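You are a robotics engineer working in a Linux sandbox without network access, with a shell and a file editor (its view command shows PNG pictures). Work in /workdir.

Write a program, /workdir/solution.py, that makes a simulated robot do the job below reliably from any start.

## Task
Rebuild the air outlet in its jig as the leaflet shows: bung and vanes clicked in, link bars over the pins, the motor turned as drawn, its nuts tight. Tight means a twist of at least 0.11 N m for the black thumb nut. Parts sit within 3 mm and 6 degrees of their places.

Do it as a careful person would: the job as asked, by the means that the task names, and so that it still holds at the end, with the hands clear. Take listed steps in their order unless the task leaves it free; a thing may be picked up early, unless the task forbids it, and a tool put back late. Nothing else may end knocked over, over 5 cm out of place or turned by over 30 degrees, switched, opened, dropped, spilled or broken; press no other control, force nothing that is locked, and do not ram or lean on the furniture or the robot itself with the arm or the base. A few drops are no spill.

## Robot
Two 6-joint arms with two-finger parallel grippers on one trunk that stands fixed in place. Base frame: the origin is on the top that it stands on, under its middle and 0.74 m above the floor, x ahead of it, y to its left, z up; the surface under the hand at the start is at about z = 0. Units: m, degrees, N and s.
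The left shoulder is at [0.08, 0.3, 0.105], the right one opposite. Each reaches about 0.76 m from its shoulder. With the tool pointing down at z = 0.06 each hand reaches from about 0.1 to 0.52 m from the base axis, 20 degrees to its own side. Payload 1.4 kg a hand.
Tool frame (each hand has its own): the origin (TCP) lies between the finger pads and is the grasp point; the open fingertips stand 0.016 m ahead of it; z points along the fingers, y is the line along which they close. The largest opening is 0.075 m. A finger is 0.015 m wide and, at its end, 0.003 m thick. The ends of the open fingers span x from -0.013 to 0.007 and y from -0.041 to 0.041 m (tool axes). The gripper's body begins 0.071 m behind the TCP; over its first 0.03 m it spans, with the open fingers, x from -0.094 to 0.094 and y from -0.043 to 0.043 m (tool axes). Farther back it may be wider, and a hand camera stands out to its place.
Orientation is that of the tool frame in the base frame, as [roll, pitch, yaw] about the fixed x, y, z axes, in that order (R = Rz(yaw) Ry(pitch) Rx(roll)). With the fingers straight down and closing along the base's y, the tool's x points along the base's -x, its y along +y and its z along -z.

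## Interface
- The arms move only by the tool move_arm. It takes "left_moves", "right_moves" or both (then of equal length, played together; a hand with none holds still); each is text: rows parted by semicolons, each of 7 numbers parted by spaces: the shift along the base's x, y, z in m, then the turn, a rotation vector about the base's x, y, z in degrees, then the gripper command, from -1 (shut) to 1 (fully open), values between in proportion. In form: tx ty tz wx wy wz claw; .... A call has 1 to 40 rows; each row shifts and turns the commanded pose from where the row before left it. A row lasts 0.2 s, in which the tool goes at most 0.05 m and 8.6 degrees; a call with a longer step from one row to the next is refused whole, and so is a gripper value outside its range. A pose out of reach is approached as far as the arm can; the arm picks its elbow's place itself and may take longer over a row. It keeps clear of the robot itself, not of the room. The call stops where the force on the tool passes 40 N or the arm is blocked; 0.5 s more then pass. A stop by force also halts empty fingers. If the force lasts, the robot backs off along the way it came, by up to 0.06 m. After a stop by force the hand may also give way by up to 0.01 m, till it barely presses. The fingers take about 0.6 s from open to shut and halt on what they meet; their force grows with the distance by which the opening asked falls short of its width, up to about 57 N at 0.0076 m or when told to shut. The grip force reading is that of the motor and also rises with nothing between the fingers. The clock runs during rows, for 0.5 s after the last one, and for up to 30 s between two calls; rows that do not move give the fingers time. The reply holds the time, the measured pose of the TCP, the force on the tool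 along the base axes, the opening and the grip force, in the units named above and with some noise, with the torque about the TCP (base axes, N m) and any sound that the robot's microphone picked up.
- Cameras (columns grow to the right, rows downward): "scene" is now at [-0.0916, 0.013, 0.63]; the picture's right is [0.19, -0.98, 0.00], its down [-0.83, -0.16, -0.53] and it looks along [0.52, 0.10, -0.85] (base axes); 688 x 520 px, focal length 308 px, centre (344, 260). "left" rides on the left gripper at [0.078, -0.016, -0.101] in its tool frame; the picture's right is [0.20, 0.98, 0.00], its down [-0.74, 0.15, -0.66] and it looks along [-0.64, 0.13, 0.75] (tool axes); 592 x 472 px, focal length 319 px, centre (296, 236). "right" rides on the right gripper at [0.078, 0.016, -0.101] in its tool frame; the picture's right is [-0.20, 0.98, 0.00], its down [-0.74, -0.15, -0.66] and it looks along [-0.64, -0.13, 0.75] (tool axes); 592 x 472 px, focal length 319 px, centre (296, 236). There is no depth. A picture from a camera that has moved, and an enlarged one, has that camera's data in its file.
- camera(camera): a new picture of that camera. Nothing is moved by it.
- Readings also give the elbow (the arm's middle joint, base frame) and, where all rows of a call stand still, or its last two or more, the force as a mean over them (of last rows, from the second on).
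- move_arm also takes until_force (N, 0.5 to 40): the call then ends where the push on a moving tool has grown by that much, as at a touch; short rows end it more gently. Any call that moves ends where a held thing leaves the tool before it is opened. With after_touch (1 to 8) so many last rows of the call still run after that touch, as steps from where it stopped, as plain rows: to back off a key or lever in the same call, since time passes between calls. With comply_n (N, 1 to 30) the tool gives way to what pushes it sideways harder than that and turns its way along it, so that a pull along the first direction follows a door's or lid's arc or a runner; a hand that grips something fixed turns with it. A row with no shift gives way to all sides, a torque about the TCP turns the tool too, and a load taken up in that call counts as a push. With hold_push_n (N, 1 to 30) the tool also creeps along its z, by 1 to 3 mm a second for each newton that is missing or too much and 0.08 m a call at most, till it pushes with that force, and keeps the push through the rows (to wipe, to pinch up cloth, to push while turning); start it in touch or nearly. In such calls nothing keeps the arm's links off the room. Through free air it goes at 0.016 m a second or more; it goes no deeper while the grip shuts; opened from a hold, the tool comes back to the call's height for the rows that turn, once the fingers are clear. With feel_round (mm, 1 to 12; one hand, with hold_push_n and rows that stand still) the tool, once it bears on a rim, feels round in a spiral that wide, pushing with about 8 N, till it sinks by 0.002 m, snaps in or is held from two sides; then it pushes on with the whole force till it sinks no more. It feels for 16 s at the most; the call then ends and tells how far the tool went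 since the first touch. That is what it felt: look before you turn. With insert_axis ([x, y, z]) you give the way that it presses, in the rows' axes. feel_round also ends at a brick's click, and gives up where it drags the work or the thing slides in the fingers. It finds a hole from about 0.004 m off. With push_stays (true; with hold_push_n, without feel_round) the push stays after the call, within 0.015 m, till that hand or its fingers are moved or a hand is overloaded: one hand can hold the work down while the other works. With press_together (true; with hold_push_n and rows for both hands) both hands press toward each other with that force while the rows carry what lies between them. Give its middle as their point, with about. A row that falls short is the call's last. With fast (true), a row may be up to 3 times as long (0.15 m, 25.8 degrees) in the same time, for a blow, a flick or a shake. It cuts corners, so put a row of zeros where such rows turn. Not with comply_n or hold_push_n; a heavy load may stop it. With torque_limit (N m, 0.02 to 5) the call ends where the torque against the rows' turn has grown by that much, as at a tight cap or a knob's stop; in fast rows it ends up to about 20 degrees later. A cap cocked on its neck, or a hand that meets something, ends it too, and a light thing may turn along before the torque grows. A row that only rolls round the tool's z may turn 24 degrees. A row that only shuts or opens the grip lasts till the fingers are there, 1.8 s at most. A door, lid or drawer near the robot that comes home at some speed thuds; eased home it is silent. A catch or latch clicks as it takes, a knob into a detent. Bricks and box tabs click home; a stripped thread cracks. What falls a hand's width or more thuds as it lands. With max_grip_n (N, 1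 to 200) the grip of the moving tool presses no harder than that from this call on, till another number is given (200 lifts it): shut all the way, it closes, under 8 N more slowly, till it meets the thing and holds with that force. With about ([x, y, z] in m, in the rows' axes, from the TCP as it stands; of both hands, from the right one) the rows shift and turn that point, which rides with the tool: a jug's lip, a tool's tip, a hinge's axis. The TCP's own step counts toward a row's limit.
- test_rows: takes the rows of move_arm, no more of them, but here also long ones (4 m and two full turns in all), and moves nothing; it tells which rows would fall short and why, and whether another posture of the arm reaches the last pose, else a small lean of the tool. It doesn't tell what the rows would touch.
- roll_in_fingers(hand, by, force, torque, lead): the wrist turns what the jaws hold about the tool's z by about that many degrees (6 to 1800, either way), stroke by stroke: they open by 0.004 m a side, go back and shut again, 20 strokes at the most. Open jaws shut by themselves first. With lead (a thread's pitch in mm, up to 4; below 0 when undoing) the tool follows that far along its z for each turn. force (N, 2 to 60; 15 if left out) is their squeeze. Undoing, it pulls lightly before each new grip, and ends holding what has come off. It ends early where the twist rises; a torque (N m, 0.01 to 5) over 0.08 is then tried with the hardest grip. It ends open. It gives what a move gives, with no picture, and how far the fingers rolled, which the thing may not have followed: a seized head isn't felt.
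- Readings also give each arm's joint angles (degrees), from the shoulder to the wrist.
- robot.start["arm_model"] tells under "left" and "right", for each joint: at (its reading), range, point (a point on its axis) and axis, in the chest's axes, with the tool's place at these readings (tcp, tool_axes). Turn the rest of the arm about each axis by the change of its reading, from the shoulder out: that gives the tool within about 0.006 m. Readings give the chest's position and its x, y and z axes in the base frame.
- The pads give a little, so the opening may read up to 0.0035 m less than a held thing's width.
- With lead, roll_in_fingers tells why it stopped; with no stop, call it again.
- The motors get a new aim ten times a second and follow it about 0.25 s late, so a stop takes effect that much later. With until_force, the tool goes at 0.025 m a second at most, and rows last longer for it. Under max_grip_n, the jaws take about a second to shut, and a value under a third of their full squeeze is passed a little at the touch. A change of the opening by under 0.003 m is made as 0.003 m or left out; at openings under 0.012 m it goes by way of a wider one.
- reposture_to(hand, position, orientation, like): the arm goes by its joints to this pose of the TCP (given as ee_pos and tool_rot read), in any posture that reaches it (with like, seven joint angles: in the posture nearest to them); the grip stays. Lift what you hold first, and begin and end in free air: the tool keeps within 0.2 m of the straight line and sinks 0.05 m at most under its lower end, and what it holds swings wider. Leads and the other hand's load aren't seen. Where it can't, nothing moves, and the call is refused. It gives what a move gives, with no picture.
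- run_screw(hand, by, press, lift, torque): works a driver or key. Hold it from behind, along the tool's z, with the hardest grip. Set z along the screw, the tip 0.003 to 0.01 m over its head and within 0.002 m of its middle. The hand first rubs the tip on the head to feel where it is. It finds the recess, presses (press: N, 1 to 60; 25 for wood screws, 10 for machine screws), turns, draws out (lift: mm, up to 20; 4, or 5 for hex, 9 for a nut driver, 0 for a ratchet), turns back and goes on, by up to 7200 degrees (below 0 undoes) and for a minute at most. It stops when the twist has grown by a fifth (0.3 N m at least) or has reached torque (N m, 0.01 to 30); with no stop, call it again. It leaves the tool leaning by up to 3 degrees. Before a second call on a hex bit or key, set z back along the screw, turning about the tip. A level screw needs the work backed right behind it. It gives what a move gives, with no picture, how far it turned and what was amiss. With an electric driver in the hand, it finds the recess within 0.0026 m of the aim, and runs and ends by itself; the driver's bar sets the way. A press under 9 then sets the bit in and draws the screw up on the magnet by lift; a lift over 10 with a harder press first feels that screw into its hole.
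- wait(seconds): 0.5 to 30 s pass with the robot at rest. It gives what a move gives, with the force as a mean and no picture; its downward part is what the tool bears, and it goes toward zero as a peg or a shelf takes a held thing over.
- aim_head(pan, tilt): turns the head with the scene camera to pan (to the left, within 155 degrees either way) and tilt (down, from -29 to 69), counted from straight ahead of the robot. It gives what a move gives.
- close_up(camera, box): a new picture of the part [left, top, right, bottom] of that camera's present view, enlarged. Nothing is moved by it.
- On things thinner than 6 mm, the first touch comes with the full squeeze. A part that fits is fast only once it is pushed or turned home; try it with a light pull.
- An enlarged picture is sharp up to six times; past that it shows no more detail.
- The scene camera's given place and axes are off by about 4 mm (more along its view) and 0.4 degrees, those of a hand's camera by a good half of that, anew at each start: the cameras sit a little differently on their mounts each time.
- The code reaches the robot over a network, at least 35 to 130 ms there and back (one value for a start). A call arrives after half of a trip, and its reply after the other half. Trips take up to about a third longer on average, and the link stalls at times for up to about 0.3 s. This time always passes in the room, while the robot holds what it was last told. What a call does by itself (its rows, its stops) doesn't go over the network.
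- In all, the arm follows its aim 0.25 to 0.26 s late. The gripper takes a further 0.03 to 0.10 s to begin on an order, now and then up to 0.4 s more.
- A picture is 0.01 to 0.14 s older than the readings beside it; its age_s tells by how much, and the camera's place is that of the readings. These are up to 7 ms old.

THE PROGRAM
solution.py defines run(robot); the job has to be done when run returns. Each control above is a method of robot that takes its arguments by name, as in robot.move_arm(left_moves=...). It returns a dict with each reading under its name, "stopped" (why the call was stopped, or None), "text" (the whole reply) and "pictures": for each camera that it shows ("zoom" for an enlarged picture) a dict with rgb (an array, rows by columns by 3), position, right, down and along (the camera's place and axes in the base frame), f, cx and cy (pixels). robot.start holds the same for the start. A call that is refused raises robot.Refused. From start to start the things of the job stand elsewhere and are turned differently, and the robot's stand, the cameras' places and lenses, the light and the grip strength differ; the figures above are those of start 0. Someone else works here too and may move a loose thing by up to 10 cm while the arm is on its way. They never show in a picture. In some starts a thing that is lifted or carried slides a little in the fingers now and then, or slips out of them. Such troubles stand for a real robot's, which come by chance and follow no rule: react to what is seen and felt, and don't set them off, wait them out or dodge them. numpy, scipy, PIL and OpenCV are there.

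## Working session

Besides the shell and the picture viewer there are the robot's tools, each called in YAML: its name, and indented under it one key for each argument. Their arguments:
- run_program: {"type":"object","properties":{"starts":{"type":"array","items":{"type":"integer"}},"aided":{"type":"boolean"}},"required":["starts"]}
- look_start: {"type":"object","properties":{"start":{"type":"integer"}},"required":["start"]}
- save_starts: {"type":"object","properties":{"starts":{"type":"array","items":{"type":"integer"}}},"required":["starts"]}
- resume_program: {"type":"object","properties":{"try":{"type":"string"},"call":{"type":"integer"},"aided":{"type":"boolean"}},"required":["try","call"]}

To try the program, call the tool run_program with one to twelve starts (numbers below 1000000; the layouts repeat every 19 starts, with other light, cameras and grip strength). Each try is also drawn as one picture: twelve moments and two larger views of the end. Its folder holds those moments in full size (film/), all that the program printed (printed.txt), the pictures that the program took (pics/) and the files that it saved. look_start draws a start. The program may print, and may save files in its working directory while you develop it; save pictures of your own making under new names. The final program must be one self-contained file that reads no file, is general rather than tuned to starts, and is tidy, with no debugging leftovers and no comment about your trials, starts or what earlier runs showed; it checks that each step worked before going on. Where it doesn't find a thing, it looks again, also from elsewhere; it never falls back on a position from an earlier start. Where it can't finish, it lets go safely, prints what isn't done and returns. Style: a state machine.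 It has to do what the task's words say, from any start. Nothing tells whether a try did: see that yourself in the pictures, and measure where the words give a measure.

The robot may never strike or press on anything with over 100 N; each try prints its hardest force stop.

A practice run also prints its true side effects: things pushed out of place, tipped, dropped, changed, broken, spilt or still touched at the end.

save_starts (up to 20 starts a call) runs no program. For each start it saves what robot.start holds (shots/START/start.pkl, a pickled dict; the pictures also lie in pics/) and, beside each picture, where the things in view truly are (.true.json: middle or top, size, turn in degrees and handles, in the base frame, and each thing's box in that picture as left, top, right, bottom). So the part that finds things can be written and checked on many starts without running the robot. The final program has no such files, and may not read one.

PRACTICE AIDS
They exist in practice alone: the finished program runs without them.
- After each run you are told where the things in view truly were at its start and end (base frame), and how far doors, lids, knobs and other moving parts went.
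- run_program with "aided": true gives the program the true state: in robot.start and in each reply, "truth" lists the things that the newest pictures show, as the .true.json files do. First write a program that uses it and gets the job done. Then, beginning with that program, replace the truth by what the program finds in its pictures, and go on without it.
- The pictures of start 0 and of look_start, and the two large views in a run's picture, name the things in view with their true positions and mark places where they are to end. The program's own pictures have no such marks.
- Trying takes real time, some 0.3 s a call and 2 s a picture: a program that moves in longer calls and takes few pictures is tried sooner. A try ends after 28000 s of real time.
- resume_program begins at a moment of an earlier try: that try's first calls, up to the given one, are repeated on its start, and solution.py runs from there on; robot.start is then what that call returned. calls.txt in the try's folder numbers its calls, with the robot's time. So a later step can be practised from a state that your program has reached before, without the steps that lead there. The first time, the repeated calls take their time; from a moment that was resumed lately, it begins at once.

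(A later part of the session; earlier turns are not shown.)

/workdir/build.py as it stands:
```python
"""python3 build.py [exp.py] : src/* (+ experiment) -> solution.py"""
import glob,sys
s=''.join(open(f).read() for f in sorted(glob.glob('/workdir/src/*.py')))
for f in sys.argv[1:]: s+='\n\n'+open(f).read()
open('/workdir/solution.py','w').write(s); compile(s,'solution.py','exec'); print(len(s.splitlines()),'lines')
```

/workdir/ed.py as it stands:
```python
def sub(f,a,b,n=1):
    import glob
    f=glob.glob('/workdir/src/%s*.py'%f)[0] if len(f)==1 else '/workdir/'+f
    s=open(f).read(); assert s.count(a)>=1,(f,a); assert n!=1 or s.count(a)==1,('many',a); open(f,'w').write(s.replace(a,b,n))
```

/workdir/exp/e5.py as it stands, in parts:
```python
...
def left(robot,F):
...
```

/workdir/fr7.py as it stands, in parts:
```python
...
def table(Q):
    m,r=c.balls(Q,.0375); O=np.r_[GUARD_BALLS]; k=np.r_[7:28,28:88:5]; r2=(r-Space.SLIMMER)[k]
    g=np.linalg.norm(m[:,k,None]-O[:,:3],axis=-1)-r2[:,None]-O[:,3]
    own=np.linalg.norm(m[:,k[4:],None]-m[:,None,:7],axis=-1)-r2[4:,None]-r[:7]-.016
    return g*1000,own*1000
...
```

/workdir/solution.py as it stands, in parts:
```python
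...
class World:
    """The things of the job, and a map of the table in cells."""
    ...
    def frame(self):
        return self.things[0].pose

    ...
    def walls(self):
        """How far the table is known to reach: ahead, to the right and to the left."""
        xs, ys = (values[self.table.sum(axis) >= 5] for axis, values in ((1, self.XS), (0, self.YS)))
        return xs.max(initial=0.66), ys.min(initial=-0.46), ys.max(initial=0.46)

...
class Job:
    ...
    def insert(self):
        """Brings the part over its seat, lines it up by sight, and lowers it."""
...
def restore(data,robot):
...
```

```bash
cd /workdir; grep -n -B8 -A6 "forearm" runs/041_start126/log.txt | cut -c1-200 | head -70; grep -l "forearm on" runs/*/printed.txt; grep -n -B3 -A3 "forearm" runs/041_start127/log.txt | cut -c1-200
```

```text
66-  65    fit motor NO sup 0.23 n63 col 0.63 sh 0.39 at [251.3 124.9  32.5] yaw -106 up 1.00 moved [-9.8 -5.   4.5 -0.8  0.5 19.9] n044
67-  65    fit motor NO sup 0.50 n55 col 0.58 sh 0.17 at [250.3 115.3  33.2] yaw -118 up 0.87 moved [  4.5   1.2   6.7   4.  -29.2   8.2] n045
68-  67    frame False 0.00 n0 m0.00 tcp moved [0. 0. 0.] [0. 0. 0.] n046
69-  67   survey right [ 364.7 -266.6  269.5] walls [ 780. -700.  600.] lost ['motor']
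70-  71    frame False 0.00 n0 m0.00 tcp moved [0. 0. 0.] [0. 0. 0.] n047
71-  71   survey left [384.5 311.4 236.8] walls [ 780. -700.  600.] lost ['motor']
72-  73    frame False 0.00 n0 m0.00 tcp moved [0. 0. 0.] [0. 0. 0.] n048
73-  73   survey left [355.5 383.6 271.6] walls [ 780. -700.  600.] lost ['motor']
74:  74    !! None stopped in row 15 (left hand): the arm was blocked (forearm on something outside); the commanded pose is now the measured one
75:  75   SETBACK Stopped('stopped in row 15 (left hand): the arm was blocked (forearm on something outside); the commanded pose is now the measured one')
76-  75 drain bung recover t140 real231 left F[-0.1  0.4 -0.6] gap 74.9
77-  75 drain bung choose t140 real231 left F[-0.1  0.4 -0.6] gap 74.9
78-  75 drain bung plan t140 real231 left F[-0.1  0.4 -0.6] gap 74.9
79-  75   move right final w16 cost 2.5 to [299.4 121.4  10.4] lean 15>15
80-  75 drain bung pick t140 real231 left F[-0.1  0.4 -0.6] gap 74.9
81-  80    fit bung OK sup 0.85 n149 col 0.99 sh 1.00 at [  95.8 -156.6   14.5] yaw 12 up 1.00 moved [-8.9 23.8  1.5  1.5 -4.3 -4.7] n049
--
626- 512    fit motor NO sup 0.51 n88 col 0.66 sh 1.00 at [264.6 160.7  44.3] yaw -178 up -0.02 moved [ 7.6  3.2 -1.3 -1.9  1.1 -7.7] n158
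627- 513   survey scene [-95.8  -4.2 624.6] walls [ 800. -700.  600.] lost ['motor']
628- 515    frame True 0.94 n311 m0.93 tcp moved [-0.   0.7 -0.4] [0.2 0.  0.1] 
629- 515   survey left [ 18.5 134.9 268.8] walls [ 800. -700.  600.] lost ['motor']
630- 517    frame True 0.97 n151 m0.97 tcp moved [-0.6 -0.  -0.5] [-0.   0.2  0.1] 
631- 517   survey left [180.2 413.8 269.3] walls [ 800. -700.  600.] lost ['motor']
632- 519    frame True 0.91 n242 m0.91 tcp moved [ 0.2  0.4 -0.3] [ 0.1 -0.  -0. ] 
633- 519   survey left [116.8  16.9 273.3] walls [ 800. -700.  600.] lost ['motor']
634: 521    !! None stopped in row 4 (left hand): the arm was blocked (forearm on something outside); the commanded pose is now the measured one
635: 522   SETBACK Stopped('stopped in row 4 (left hand): the arm was blocked (forearm on something outside); the commanded pose is now the measured one')
636- 522 motor recover t999 real1328 left F[-0.3  0.   0.5] gap 33.8
637- 522 motor choose t999 real1328 left F[-0.3  0.   0.5] gap 33.8
638- 522 motor plan t999 real1328 left F[-0.3  0.   0.5] gap 33.8
639- 522 motor find t999 real1328 left F[-0.3  0.   0.5] gap 33.8
640- 523    frame False 0.00 n0 m0.00 tcp moved [0. 0. 0.] [0. 0. 0.] n159
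641- 523   survey left [220.8 363.  242.3] walls [ 800. -700.  600.] lost ['motor']
runs/041_start126/printed.txt
runs/041_start127/printed.txt
659- 558   survey right [218.2 -70.2 272.2] walls [ 820. -740.  540.] lost ['motor']
660- 560    frame False 0.00 n0 m0.00 tcp moved [0. 0. 0.] [0. 0. 0.] n155
661- 560   survey right [ 105.7 -541.1  270.5] walls [ 840. -960.  540.] lost ['motor']
662: 561    !! None stopped in row 10 (right hand): the arm was blocked (forearm on something outside); the commanded pose is now the measured one
663: 562   SETBACK Stopped('stopped in row 10 (right hand): the arm was blocked (forearm on something outside); the commanded pose is now the measured one')
664- 562 motor recover t1199 real1562 right F[-1.5  3.6 -3.8] gap 59.0
665- 562 motor choose t1199 real1562 right F[-1.5  3.6 -3.8] gap 59.0
666- 562 motor plan t1199 real1562 right F[-1.5  3.6 -3.8] gap 59.0
```

View /workdir/runs/041_start126/film.png

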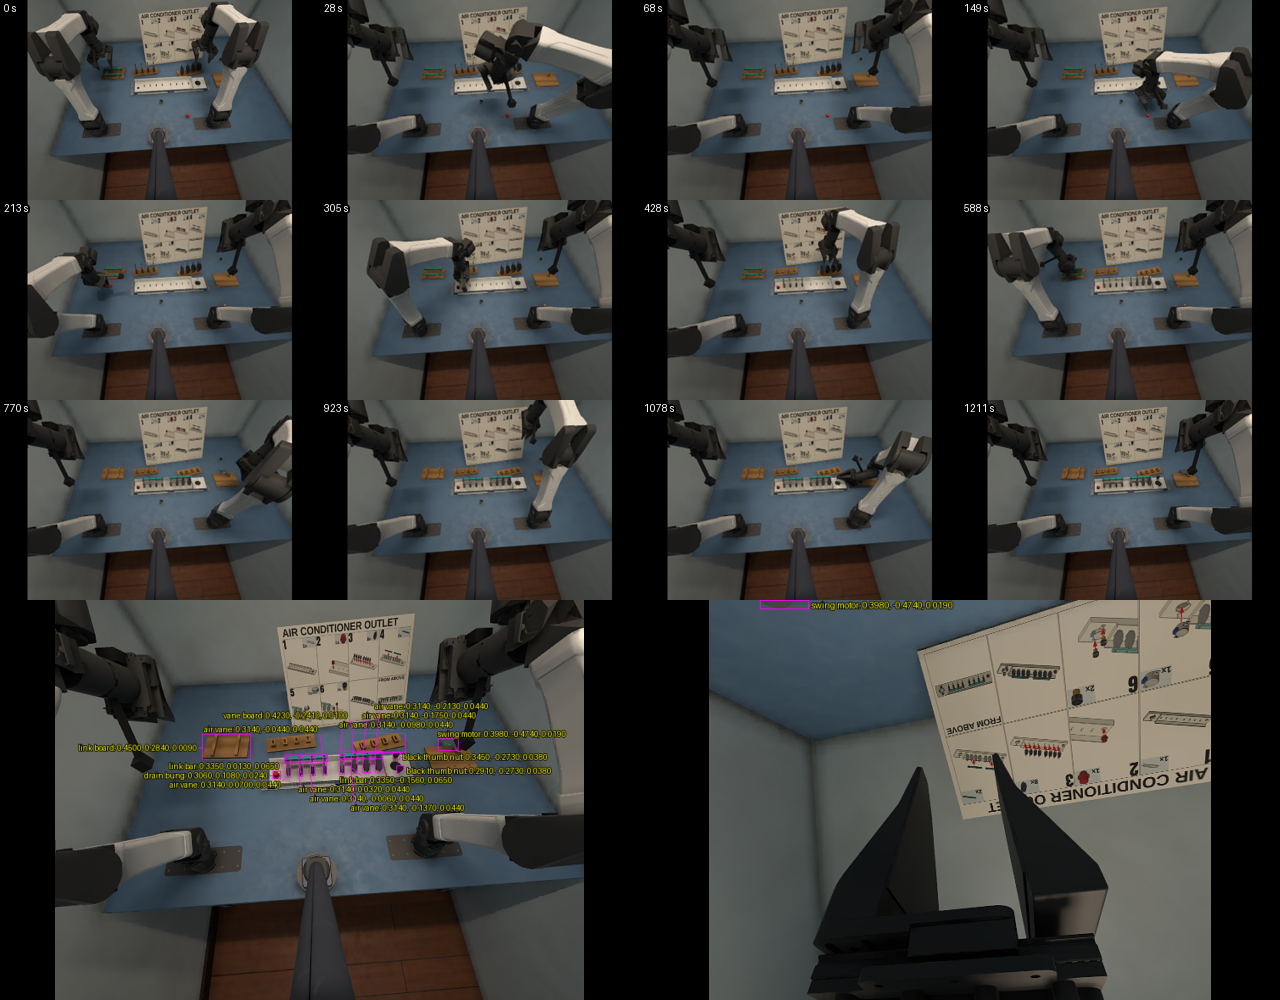

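```bash
cd /workdir; cat src/g_world.py; sed -n 1,73p runs/041_start126/log.txt | grep -E "survey|motor" | cut -c1-170; grep -n "fit motor OK" runs/041_start126/log.txt | head -3 | cut -c1-170
```

```text
# ------------------------------------------------------------------------ the world

class Thing:
    """Something on the table; its pose is None while it isn't known.

    A vane that still stands on its board knows that board and its holder there.
    What has strayed may lie in any way; if it is hemmed in, it is put off till its like are gone.
    """

    def __init__(self, kind, board=None, holder=None):
        self.kind, self.board, self.holder = kind, board, holder
        self.pose = None
        self.fitted = self.fast = self.strayed = self.put_off = False

    @property
    def middle(self):
        return apply(self.pose, self.kind.middle)

    def shape(self):
        return (RACK if self.kind is RACKS else self.kind.model).shape.at(self.pose)


class World:
    """The things of the job, and a map of the table in cells."""

    CELL = 0.02
    XS, YS = np.arange(0.02, 0.85, CELL), np.arange(-0.96, 0.97, CELL)
    CELLS = np.stack([*np.meshgrid(XS, YS, indexing="ij"), np.zeros((len(XS), len(YS)))], -1)
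    LEVELS = np.array([0, 5, 8, 17, DECK, DECK + 11]) * MM

    def __init__(self):
        self.things = [Thing(kind) for kind in KINDS if kind is not VANES for _ in range(kind.count)]
        self.things += [Thing(VANES, board, holder) for board in self.lost(RACKS) for holder in HOLDERS]
        self.table, self.bare = np.zeros((2,) + self.CELLS.shape[:2], bool)
        self.interest = np.ones(self.table.shape)

    def known(self, *kinds):
        return [thing for thing in self.things if thing.kind in (kinds or KINDS) and thing.pose is not None]

    def lost(self, *kinds):
        return [thing for thing in self.things if thing.kind in (kinds or KINDS) and thing.pose is None
                and not thing.board]

    @property
    def frame(self):
        return self.things[0].pose

    def clicked_in(self):
        return [thing for thing in self.things if thing.fast]

    def model(self, thing):
        """What a thing looks like: the frame with what is fast in it, a board with the vanes still on it."""
        if thing.kind is FRAMES and self.clicked_in():
            parts = join(part.shape() for part in self.clicked_in()).at(inv(thing.pose))
            return Model(FRAME.shape + parts, *FRAME.patches)
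        if thing.kind is RACKS:
            return loaded_rack([vane.holder for vane in self.things if vane.board is thing])
        return FALLEN_VANE if thing.kind is VANES and thing.strayed and not thing.fitted else thing.kind.model

    def shapes(self, without=(), near=None, within=0.2):
        """The known things as obstacles; given a point, only those round it."""
        return join(thing.shape().mute() for thing in self.known() if thing not in without and (
            near is None or np.linalg.norm(thing.middle - near) < within + thing.kind.size / 2))

    def move(self, thing, placed):
        """Gives a thing its pose, or None, and with a board the vanes on it."""
        thing.pose = placed
        for vane in self.things:
            if vane.board is thing:
                vane.pose = None if placed is None else placed @ vane.holder

    def twin_at(self, thing, placed):
        """Whether another thing of the same kind is known to be at a pose."""
        kind = thing.kind
        apart = 0.012 if kind is VANES else min(0.025 + 0.1 * kind.size, 0.035)
        return any(np.linalg.norm(other.middle - apply(placed, kind.middle)) < apart
                   for other in self.known(kind) if other is not thing)

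    def admit(self, thing, placed):
        """Puts a thing where it was seen, unless another stands there.  Parts within a board were misjudged."""
        kind = thing.kind
        shape = kind.model.shape.at(placed)
        if self.twin_at(thing, placed):
            return False
        rivals = [other for other in self.known() if not other.board
                  and min(shape.distance(apply(other.pose, other.kind.dots)).min(),
                          other.shape().distance(apply(placed, kind.dots)).min()) < -3 * MM]
        if kind.grasps and rivals:
            return False
        for other in rivals:
            if not other.fitted and other.kind is not FRAMES:
                self.move(other, None)
        self.move(thing, placed)
        return True

    def forget(self, thing, round_):
        """Notes that a thing is not where it was, and must be somewhere round a point."""
        self.move(thing, None)
        thing.strayed = True
        self.interest = 0.02 + np.exp(-0.5 * np.sum((self.CELLS - round_)[..., :2] ** 2, 2) / 0.1 ** 2)

    def settle(self, kind, placed, eye):
        """Moves a pose along the line of sight till it rests on what is under it."""
        placed = kind.laid(kind.squared(placed))
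        way = apply(placed, kind.middle) - eye
        low = apply(placed, kind.corners)[:, 2].min()
        ground = join(thing.shape() for thing in self.known(FRAMES, MOTORS, *BOARD_KINDS))
        for height in sorted(self.LEVELS, key=lambda z: abs(z - low)) if kind.grasps else [0]:
            moved = pose(way * (height - low) / way[2]) @ placed
            gap = ground.distance(apply(moved, kind.dots)).min()
            if not kind.grasps or (gap > -2 * MM and (height == 0 or gap < 2 * MM)):
                return moved
        return placed

    def walls(self):
        """How far the table is known to reach: ahead, to the right and to the left."""
        xs, ys = (values[self.table.sum(axis) >= 5] for axis, values in ((1, self.XS), (0, self.YS)))
        return xs.max(initial=0.66), ys.min(initial=-0.46), ys.max(initial=0.46)

    def inside(self, points, margin=0.08):
        """Which points lie on the table, or so little beyond what is known of it."""
        far, right, left = self.walls()
        x, y = points[..., 0], points[..., 1]
        return (x > 0.01) & (x < far + margin) & (y > right - margin) & (y < left + margin)

    def note_table(self, picture):
        """Notes which cells a picture shows, and which of them as bare table."""
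        seen = apply(inv(picture.pose), self.CELLS)
        pixels = picture.project(seen)
        shown = picture.shows(pixels, 3) & (picture.sample(pixels, picture.covered)[..., 0] == 0)
        shown &= np.linalg.norm(seen, axis=2) < picture.f / 250
        table = shown & (picture.sample(pixels, picture.colour("table", 1))[..., 0] > 0.7)
        self.table |= table
        self.bare = np.where(shown, table, self.bare)
        self.interest *= 1 - 0.9 * shown * sharpness(seen, picture.f)

    def free_spots(self, without):
        """Middles of bare patches of the table, with the room round each."""
        points = self.CELLS + (0, 0, 0.004)
        gone = without.shape().distance(points) < 0.015
        room = np.minimum(ndimage.distance_transform_edt(np.pad(self.bare | gone, 1))[1:-1, 1:-1] * self.CELL,
                          self.shapes([without]).distance(points, most=0.12))
        return self.CELLS[room > 0.055], room[room > 0.055]


def sharpness(seen, f):
    """How well a camera makes out small things at some points in its axes, from 0 to 1."""
    return np.minimum(1, (f / 850 / np.linalg.norm(seen, axis=-1)) ** 3)

   0 drain bung survey t0 real0 left F[-0.7 -0.2  0.1] gap 74.9
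   1   survey scene [-95.8  -4.2 624.6] walls [ 660. -460.  460.] lost ['frame', 'leaflet', 'vane board', 'vane board', 'link board', 'motor board', 'link bar', 'link bar
   5    fit motor board NO sup 0.39 n75 col 0.46 sh 1.00 at [ 710.9 -251.3   14.2] yaw 68 up 1.00 moved [ 9.6 -8.6  4.4 -0.7  0.8  0.3] n006
   6    fit motor board NO sup 0.55 n110 col 0.49 sh 1.00 at [710.9 -13.4   3. ] yaw 5 up 1.00 moved [-20.2  -2.5  -6.8  -0.5   0.1  13.5] n007
   7    fit motor board NO sup 0.54 n97 col 0.45 sh 1.00 at [665.4   1.2  14.5] yaw -85 up 1.00 moved [-13.3  -0.2   4.7   1.9  -1.    8.2] n008
  16   survey scene [-95.8  -4.2 624.6] walls [ 660. -460.  460.] lost ['frame', 'leaflet', 'motor board', 'motor', 'nut', 'nut']
  17    fit motor board NO sup 0.50 n161 col 0.62 sh 0.71 at [ 351.9 -477.6   10.9] yaw 180 up 1.00 moved [-5.   2.2  1.   0.5 -0.1 -0.2] n013
  18    fit motor board NO sup 0.55 n156 col 0.45 sh 0.98 at [582.7 -25.6  11.4] yaw -174 up 1.00 moved [-1.1  1.8  1.6  1.1 -0.6 -4.7] n014
  19    fit motor board NO sup 0.56 n88 col 0.50 sh 1.00 at [ 733.7 -321.4    9.8] yaw 7 up 1.00 moved [ 2.9 -1.4 -0.  -0.1 -0.4 13.1] n015
  21   survey right [  67.1 -114.5  269.1] walls [ 780. -480.  600.] lost ['frame', 'leaflet', 'motor board', 'motor', 'nut', 'nut']
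  22    fit motor board NO sup 0.48 n76 col 0.56 sh 0.32 at [473.5 310.7  10.4] yaw -8 up 1.00 moved [ 12.2 -13.2   0.5  -0.7  -1.2   1.3] n020
  23    fit motor board NO sup 0.72 n72 col 0.31 sh 0.16 at [ 329.2 -258.9    1.8] yaw -92 up 1.00 moved [-2.2 11.8 -8.1  0.7  0.4 -8.3] n021
  24    fit motor board NO sup 0.69 n72 col 0.27 sh 0.27 at [ 450.7 -242.6    7.7] yaw 99 up 1.00 moved [ -5.2  -7.1  -2.2  -0.1  -1.3 -18. ] n022
  32   survey left [ 98.2  57.6 266.6] walls [ 780. -700.  600.] lost ['motor board', 'motor', 'nut']
  33    fit motor board NO sup 0.56 n40 col 0.34 sh 0.26 at [415.8  82.    8.1] yaw -175 up 1.00 moved [10.1  0.1 -1.7  0.1  0.4  2.7] n030
  34    fit motor board NO sup 0.52 n165 col 0.51 sh 0.71 at [478.  103.7  17.7] yaw -86 up 1.00 moved [ 0.5  4.8  7.8  2.3 -0.6 -0.8] n031
  35    fit motor board NO sup 0.96 n76 col 0.45 sh 0.06 at [ 330.5 -460.9    7.5] yaw -1 up 1.00 moved [-3.6 -7.4 -2.4 -0.3  0.4 -9.1] n032
  38   survey left [254.6  89.7 229.1] walls [ 780. -700.  600.] lost ['motor board', 'motor']
  39    fit motor board NO sup 0.56 n108 col 0.56 sh 0.39 at [ 329.7 -451.    11.6] yaw -0 up 1.00 moved [ 3.3 -1.7  1.8  0.3  0.4  3.3] n034
  40    fit motor board NO sup 0.78 n77 col 0.52 sh 0.39 at [ 276.3 -453.3   10.9] yaw -178 up 1.00 moved [-21.1   1.6   1.   -0.1   0.7 -16.4] n035
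  42   survey left [205.9 134.3 234.7] walls [ 780. -700.  600.] lost ['motor board', 'motor']
  43    fit motor board NO sup 0.70 n171 col 0.54 sh 0.40 at [465.1  85.7  13. ] yaw 4 up 1.00 moved [ 8.2  1.   3.2 -0.1 -2.  -1.5] n036
  44    fit motor board NO sup 0.49 n45 col 0.40 sh 0.40 at [387.9  99.2  14.6] yaw -86 up 1.00 moved [3.1 1.2 4.7 0.5 0.1 1.8] n037
  45    fit motor board NO sup 0.92 n43 col 0.45 sh 0.10 at [ 287.3 -425.8   13.8] yaw -88 up 1.00 moved [ 2.5  0.2  4.   0.8  0.2 -8.1] n038
  47   survey left [209.8 337.7 270.2] walls [ 780. -700.  600.] lost ['motor board', 'motor']
  48    fit motor board OK sup 0.85 n211 col 0.90 sh 0.98 at [ 331.2 -472.1    3.9] yaw -1 up 1.00 moved [  5.8 -23.8  -5.9  -0.2   0.2  -0.1] n039
  52   survey right [ 171.1 -197.7  241.1] walls [ 780. -700.  600.] lost ['motor']
  54   survey right [ 280.3 -319.7  237.9] walls [ 780. -700.  600.] lost ['motor']
  56   survey right [ 197.7 -238.6  234.6] walls [ 780. -700.  600.] lost ['motor']
  58   survey right [216.7   9.6 238.8] walls [ 780. -700.  600.] lost ['motor']
  60   survey right [ 294.5 -419.4  240.7] walls [ 780. -700.  600.] lost ['motor']
  63   survey right [ 39.7  25.5 270.3] walls [ 780. -700.  600.] lost ['motor']
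  64    fit motor NO sup 0.10 n50 col 0.50 sh 0.71 at [254.1 142.5  14.4] yaw 47 up 1.00 moved [  9.5 -11.8   3.4   0.   -0.1  -6.5] n042
  64    fit motor NO sup 0.46 n140 col 0.50 sh 0.76 at [238.9 136.6   8.8] yaw 70 up 0.64 moved [-9.5  2.9  3.7 42.6 26.1  7.9] n043
  65    fit motor NO sup 0.23 n63 col 0.63 sh 0.39 at [251.3 124.9  32.5] yaw -106 up 1.00 moved [-9.8 -5.   4.5 -0.8  0.5 19.9] n044
  65    fit motor NO sup 0.50 n55 col 0.58 sh 0.17 at [250.3 115.3  33.2] yaw -118 up 0.87 moved [  4.5   1.2   6.7   4.  -29.2   8.2] n045
  67   survey right [ 364.7 -266.6  269.5] walls [ 780. -700.  600.] lost ['motor']
  71   survey left [384.5 311.4 236.8] walls [ 780. -700.  600.] lost ['motor']
  73   survey left [355.5 383.6 271.6] walls [ 780. -700.  600.] lost ['motor']
501: 408    fit motor OK sup 0.84 n305 col 0.65 sh 1.00 at [ 127.3 -375.1   12.7] yaw -110 up 1.00 moved [-1.4  1.8  1.7  0.2 -0.6 -3.9] n128
505: 411    fit motor OK sup 0.75 n282 col 0.65 sh 1.00 at [ 124.9 -374.3   14.4] yaw -110 up 1.00 moved [ 0.8 -2.8  3.4  0.1 -0.7 -0. ] n129
507: 413    fit motor OK sup 0.82 n383 col 0.63 sh 0.98 at [ 125.  -374.6   14.6] yaw -110 up 1.00 moved [ 0.3  0.2  0.2  0.2 -0.7  0.1] n130
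```

```bash
cd /workdir; for d in runs/0{36,38,40,41}_start*; do s=${d##*start}; f=$(grep -m1 "fit frame OK" $d/log.txt | sed -E 's/.* at \[ *([-0-9.]+) +([-0-9.]+).*/\1 \2/'); w=$(grep -o "walls \[[^]]*\]" $d/log.txt | uniq | tr '\n' ' ' | sed 's/walls //g' | tr -s ' ' | cut -c1-150); echo "L$((s%19)) $s frame $f : $w"; done | sort -V
```

```text
L0 76 frame 311.6 54.2 : [ 780. -560. 620.] [ 780. -560. 660.] 
L0 95 frame 320.4 55.1 : [ 800. -500. 680.] [ 800. -560. 680.] 
L0 114 frame 315.2 60.6 : [ 780. -500. 680.] [ 780. -540. 680.] [ 780. -560. 680.] 
L0 133 frame 313.3 55.9 : [ 780. -480. 660.] [ 780. -560. 660.] 
L1 77 frame 265.7 -49.2 : [ 740. -600. 560.] [ 740. -620. 560.] [ 740. -660. 560.] 
L1 96 frame 266.3 -38.1 : [ 740. -640. 580.] 
L1 115 frame 264.2 -40.7 : [ 740. -540. 580.] [ 740. -560. 580.] [ 740. -660. 580.] 
L1 134 frame 274.2 -48.3 : [ 740. -540. 560.] [ 740. -600. 560.] [ 740. -660. 560.] 
L2 78 frame 315.2 58.4 : [ 780. -560. 680.] 
L2 97 frame 324. 56.5 : [ 800. -560. 680.] 
L2 116 frame 325.4 57.1 : [ 800. -560. 680.] 
L2 135 frame 318.2 50.1 : [ 780. -500. 640.] [ 780. -560. 640.] [ 780. -560. 660.] 
L3 79 frame 316. 3.7 : [ 780. -620. 620.] 
L3 98 frame 322.2 15.4 : [ 800. -540. 640.] [ 800. -580. 640.] [ 800. -600. 640.] 
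L3 117 frame 322. 3.7 : [ 800. -620. 620.] 
L3 136 frame 307.4 3.5 : [ 780. -600. 620.] [ 780. -620. 620.] 
L4 80 frame 323.7 -202.6 : [ 800. -820. 460.] 
L4 99 frame 318.8 -188.8 : [ 780. -800. 460.] [ 780. -820. 460.] 
L4 118 frame 324.6 -201.3 : [ 800. -820. 460.] 
L4 137 frame 317.7 -192.9 : [ 780. -800. 460.] [ 780. -820. 460.] 
L5 100 frame 273.3 107.7 : [ 740. -460. 720.] [ 740. -500. 720.] 
L5 119 frame 271.7 112.2 : [ 720. -460. 740.] [ 740. -460. 740.] [ 740. -500. 740.] [ 740. -520. 740.] [ 760. -520. 740.] 
L6 101 frame 326.1 -0.4 : [ 800. -620. 620.] 
L6 120 frame 313.3 8.7 : [ 780. -600. 620.] [ 780. -620. 620.] 
L7 102 frame 320.6 -0.9 : [ 800. -620. 620.] 
L7 121 frame 317.3 -4.6 : [ 780. -600. 600.] [ 780. -620. 600.] [ 780. -620. 620.] [ 800. -620. 620.] 
L8 122 frame 318. 11. : [ 780. -600. 620.] [ 780. -620. 620.] [ 800. -620. 620.] 
L9 123 frame 321.9 4.3 : [ 780. -600. 620.] [ 780. -620. 620.] [ 800. -620. 620.] 
L10 124 frame 315.2 101.2 : [ 780. -520. 700.] [ 780. -520. 720.] 
L11 125 frame 278.2 -56.5 : [ 760. -680. 560.] 
L12 69 frame 313.8 -95.7 : [ 780. -720. 460.] [ 780. -720. 520.] [ 800. -720. 520.] [ 820. -720. 520.] 
L12 88 frame 313.4 -95.5 : [ 780. -700. 520.] [ 780. -720. 520.] 
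L12 107 frame 318.3 -99.9 : [ 780. -700. 460.] [ 780. -700. 520.] [ 780. -720. 520.] 
L12 126 frame 309.2 -81.8 : [ 660. -460. 460.] [ 780. -480. 600.] [ 780. -700. 600.] [ 800. -700. 600.] 
L13 70 frame 325.4 -88.5 : [ 800. -700. 520.] [ 800. -720. 520.] [ 820. -720. 520.] [ 820. -740. 520.] 
L13 127 frame 323. -93.7 : [ 800. -720. 520.] [ 820. -720. 520.] [ 820. -720. 540.] [ 820. -740. 540.] [ 840. -960. 540.] 
L14 71 frame 315.7 6.9 : [ 780. -600. 620.] 
L14 128 frame 318.6 6.5 : [ 680. -600. 620.] [ 780. -600. 620.] [ 780. -620. 620.] 
L15 72 frame 322.2 -4. : [ 800. -620. 600.] [ 800. -620. 620.] 
L15 129 frame 318.9 4.9 : [ 800. -620. 620.] 
L16 73 frame 273.8 4.7 : [ 720. -600. 600.] [ 740. -600. 600.] [ 740. -600. 620.] 
L16 130 frame 274.5 10.2 : [ 740. -600. 620.] [ 760. -600. 620.] 
L17 74 frame 316.2 62.5 : [ 720. -560. 680.] [ 760. -560. 680.] [ 780. -560. 680.] 
L17 93 frame 313.3 50.4 : [ 780. -520. 660.] [ 780. -560. 660.] 
L17 131 frame 319.9 61.4 : [ 780. -460. 680.] [ 780. -540. 680.] [ 780. -560. 680.] 
L18 75 frame 322.7 -0.6 : [ 700. -620. 620.] [ 780. -620. 620.] 
L18 94 frame 311.6 -2.1 : [ 760. -620. 600.] [ 760. -620. 620.] 
L18 132 frame 317.2 5.5 : [ 780. -620. 620.] 
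```

```bash
cd /workdir; grep -H ", survey:" runs/0{27,31,33,36,37,38,40,41}_start*/printed.txt | cut -c1-190; grep -n "def find_mount" -A28 src/e_arm.py
```

```text
runs/041_start126/printed.txt:drain bung, survey: stopped in row 15 (left hand): the arm was blocked (forearm on something outside); the commanded pose is now the measured one
334:    def find_mount(self):
335-        """Finds where the camera sits from its view of the open fingers."""
336-        shape, told = fingers(self.arm.gap), inv(self.told_mount)
337-        picture = self.look(apply(self.arm.tool(), np.array([(0, -52, 22), (0, 52, 22), (0, 0, -20)]) * MM))
338-        picture.cover = Shape()
339-        doubt = spread(2.5, 2.5, 2.5, 0.25, 0.25, 0.25)
340-        fits = [fit_shape(shape, picture, told @ shift(*start), doubt, None, (20, 12, 8, 4, 3), told)
341-                for start in 3 * MM * np.vstack([(0, 0, 0), np.eye(3), -np.eye(3)])]
342-        fit = max(fits, key=lambda f: f.support)
343-        if fit.support > 0.6:
344-            self.mount = inv(fit.pose)
345-        return fit.support > 0.6
346-
347-    def find_frame(self, picture, model, frame, obstacles):
348-        """Fits the frame in a picture just taken and, if it fits, learns from that."""
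349-        calibration = self.arm.calibration
350-        guess, slope = calibration.expect(self.arm.q, self.mount, frame)
351-        fit = fit_frame(model, picture, guess, slope @ calibration.doubt @ slope.T + calibration.NOISE, obstacles)
352-        if fit.merit < 0.6 or fit.count < 80:
353-            return False
354-        calibration.observe(self.arm.q, self.mount, frame, fit)
355-        picture.pose = self.pose()
356-        return True
357-
```

```bash
cd /workdir; python3 - <<'E'
from ed import sub
sub('g','''        """How far the table is known to reach: ahead, to the right and to the left."""
        xs, ys = (values[self.table.sum(axis) >= 5] for axis, values in ((1, self.XS), (0, self.YS)))
''','''        """How far the table is known to reach: ahead, to the right and to the left.

        In some light a wall looks like the table, so the arms keep within a span to either side of the frame.
        """
        xs, ys = (values[self.table.sum(axis) >= 5] for axis, values in ((1, self.XS), (0, self.YS)))
        ys = ys[:0] if self.frame is None else np.clip(ys, self.frame[1, 3] - self.SPAN, self.frame[1, 3] + self.SPAN)
''')
sub('g','''    CELL = 0.02
''','''    CELL, SPAN = 0.02, 0.615
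''')
E
cp -r src tmp/src_ctx17a
python3 build.py; wc -l solution.py; awk 'length>120' solution.py | wc -l; grep -n -i -E "dbg|DROP\b|LIMIT\[|open\(|pickle|truth" solution.py | head; python3 -m pyflakes solution.py 2>&1 | head; (timeout 200 python3 dry.py 3 2>&1 | tail -5); head -40 solution.py
```

```text
2486 lines
2486 solution.py
0
python3.13: No module named pyflakes
The outlet is rebuilt.
3: | bu l(398,-52 l14)>(302,208 l14) c1.2 vl10 c0.3 vl10 c0.3 vl10 c0.5 vl14 c0.6 vr14 c0.9 vr10 c0.5 vr10 c0.3 vr10 c0.3 | li l(256,415 l4)>(335,117 l4) c0.2 | li l(213,387 l14)>(335,-48 l14) c1.2 | mo r(460,-384 l7)>(318,-174 l7) c2.4 | nu l(153,-191 l42)>(336,-173 l48) c4.9 | nu r(504,-266 l14)>(160,-39 l0) c6.9 | nu r(148,-46 l35)>(282,-170 l54) c1.5 t17 sim725 calls 339
"""Rebuilds the air conditioner outlet in its jig: bung, vanes, link bars, motor, nuts.

Parts are found in the pictures by fitting the outlines of small 3-D models.  The hand
cameras see the held part and the outlet frame together, and the arms are steered by
the difference between the two, with their joint friction made up for.  Units: m, rad.
"""
from contextlib import suppress
from enum import Enum, auto
from itertools import product

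import cv2
import numpy as np
from scipy import ndimage
from scipy.linalg import block_diag
from scipy.sparse.csgraph import dijkstra
from scipy.spatial import ConvexHull
from scipy.spatial.transform import Rotation

MM = 1e-3
DEG = np.pi / 180
EX, EY, EZ = np.eye(3)
OPEN = 75 * MM
RANDOM = np.random.default_rng(0)


# ---------------------------------------------------------------------------- poses

def rot(vector):
    """Rotation matrix of a rotation vector."""
    return cv2.Rodrigues(np.array(vector, float))[0]


def rotvec(matrix):
    return Rotation.from_matrix(matrix[:3, :3]).as_rotvec()


def square(matrix):
    """The rotation nearest to a matrix of rounded numbers."""
    return Rotation.from_matrix(np.array(matrix, float)).as_matrix()
```

```bash
cd /workdir; (timeout 200 python3 dry.py 4 2>&1 | tail -2 | cut -c1-200) & (timeout 200 python3 dry.py 5 2>&1 | tail -2 | cut -c1-200); wait; python3 - <<'E'
import sys; sys.path.insert(0,'/workdir/tmp'); sys.argv=['x']
from why import *
for r,c in ((126,75),(127,565),(137,None),(133,49),(135,68)):
    import glob
    p=sorted(glob.glob('runs/041_start%d/snap*.z'%r))[0] if c is None else 'runs/041_start%d/snap%04d.z'%(r,c)
    j=restore(p); print(r,np.round(j.world.walls(),3))
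print(World().walls())
E
cp solution.py tmp/solution_042.py
```

```text
The outlet is rebuilt.
5: | bu r(460,-134 l14)>(117,-119 l14) c4.4 | bu l(120,-117 l15)>(252,306 l14) c0.8 vl10 c0.1 vl10 c0.1 vl10 c0.1 vl10 c0.2 vl14 c0.6 vl19 c1.0 vr14 c0.9 vr10 c0.5 | li l(354,496 l4)>(285,217 l4) c0.1
The outlet is rebuilt.
4: | bu r(520,-459 l14)>(302,5 l14) c1.5 vl14 c1.1 vl19 c1.7 vr19 c1.2 vr14 c1.0 vr10 c0.2 vr10 c0.1 vr10 c0.1 vr10 c0.1 | li l(227,216 l14)>(335,-80 l14) c1.8 | li r(262,178 l25)>(335,-263 l25) c2.9 
126 [ 0.78 -0.7   0.53]
127 [ 0.84 -0.71  0.52]
137 [ 0.78 -0.81  0.46]
133 [ 0.78 -0.56  0.66]
135 [ 0.78 -0.56  0.66]
(np.float64(0.66), np.float64(-0.46), np.float64(0.46))
```

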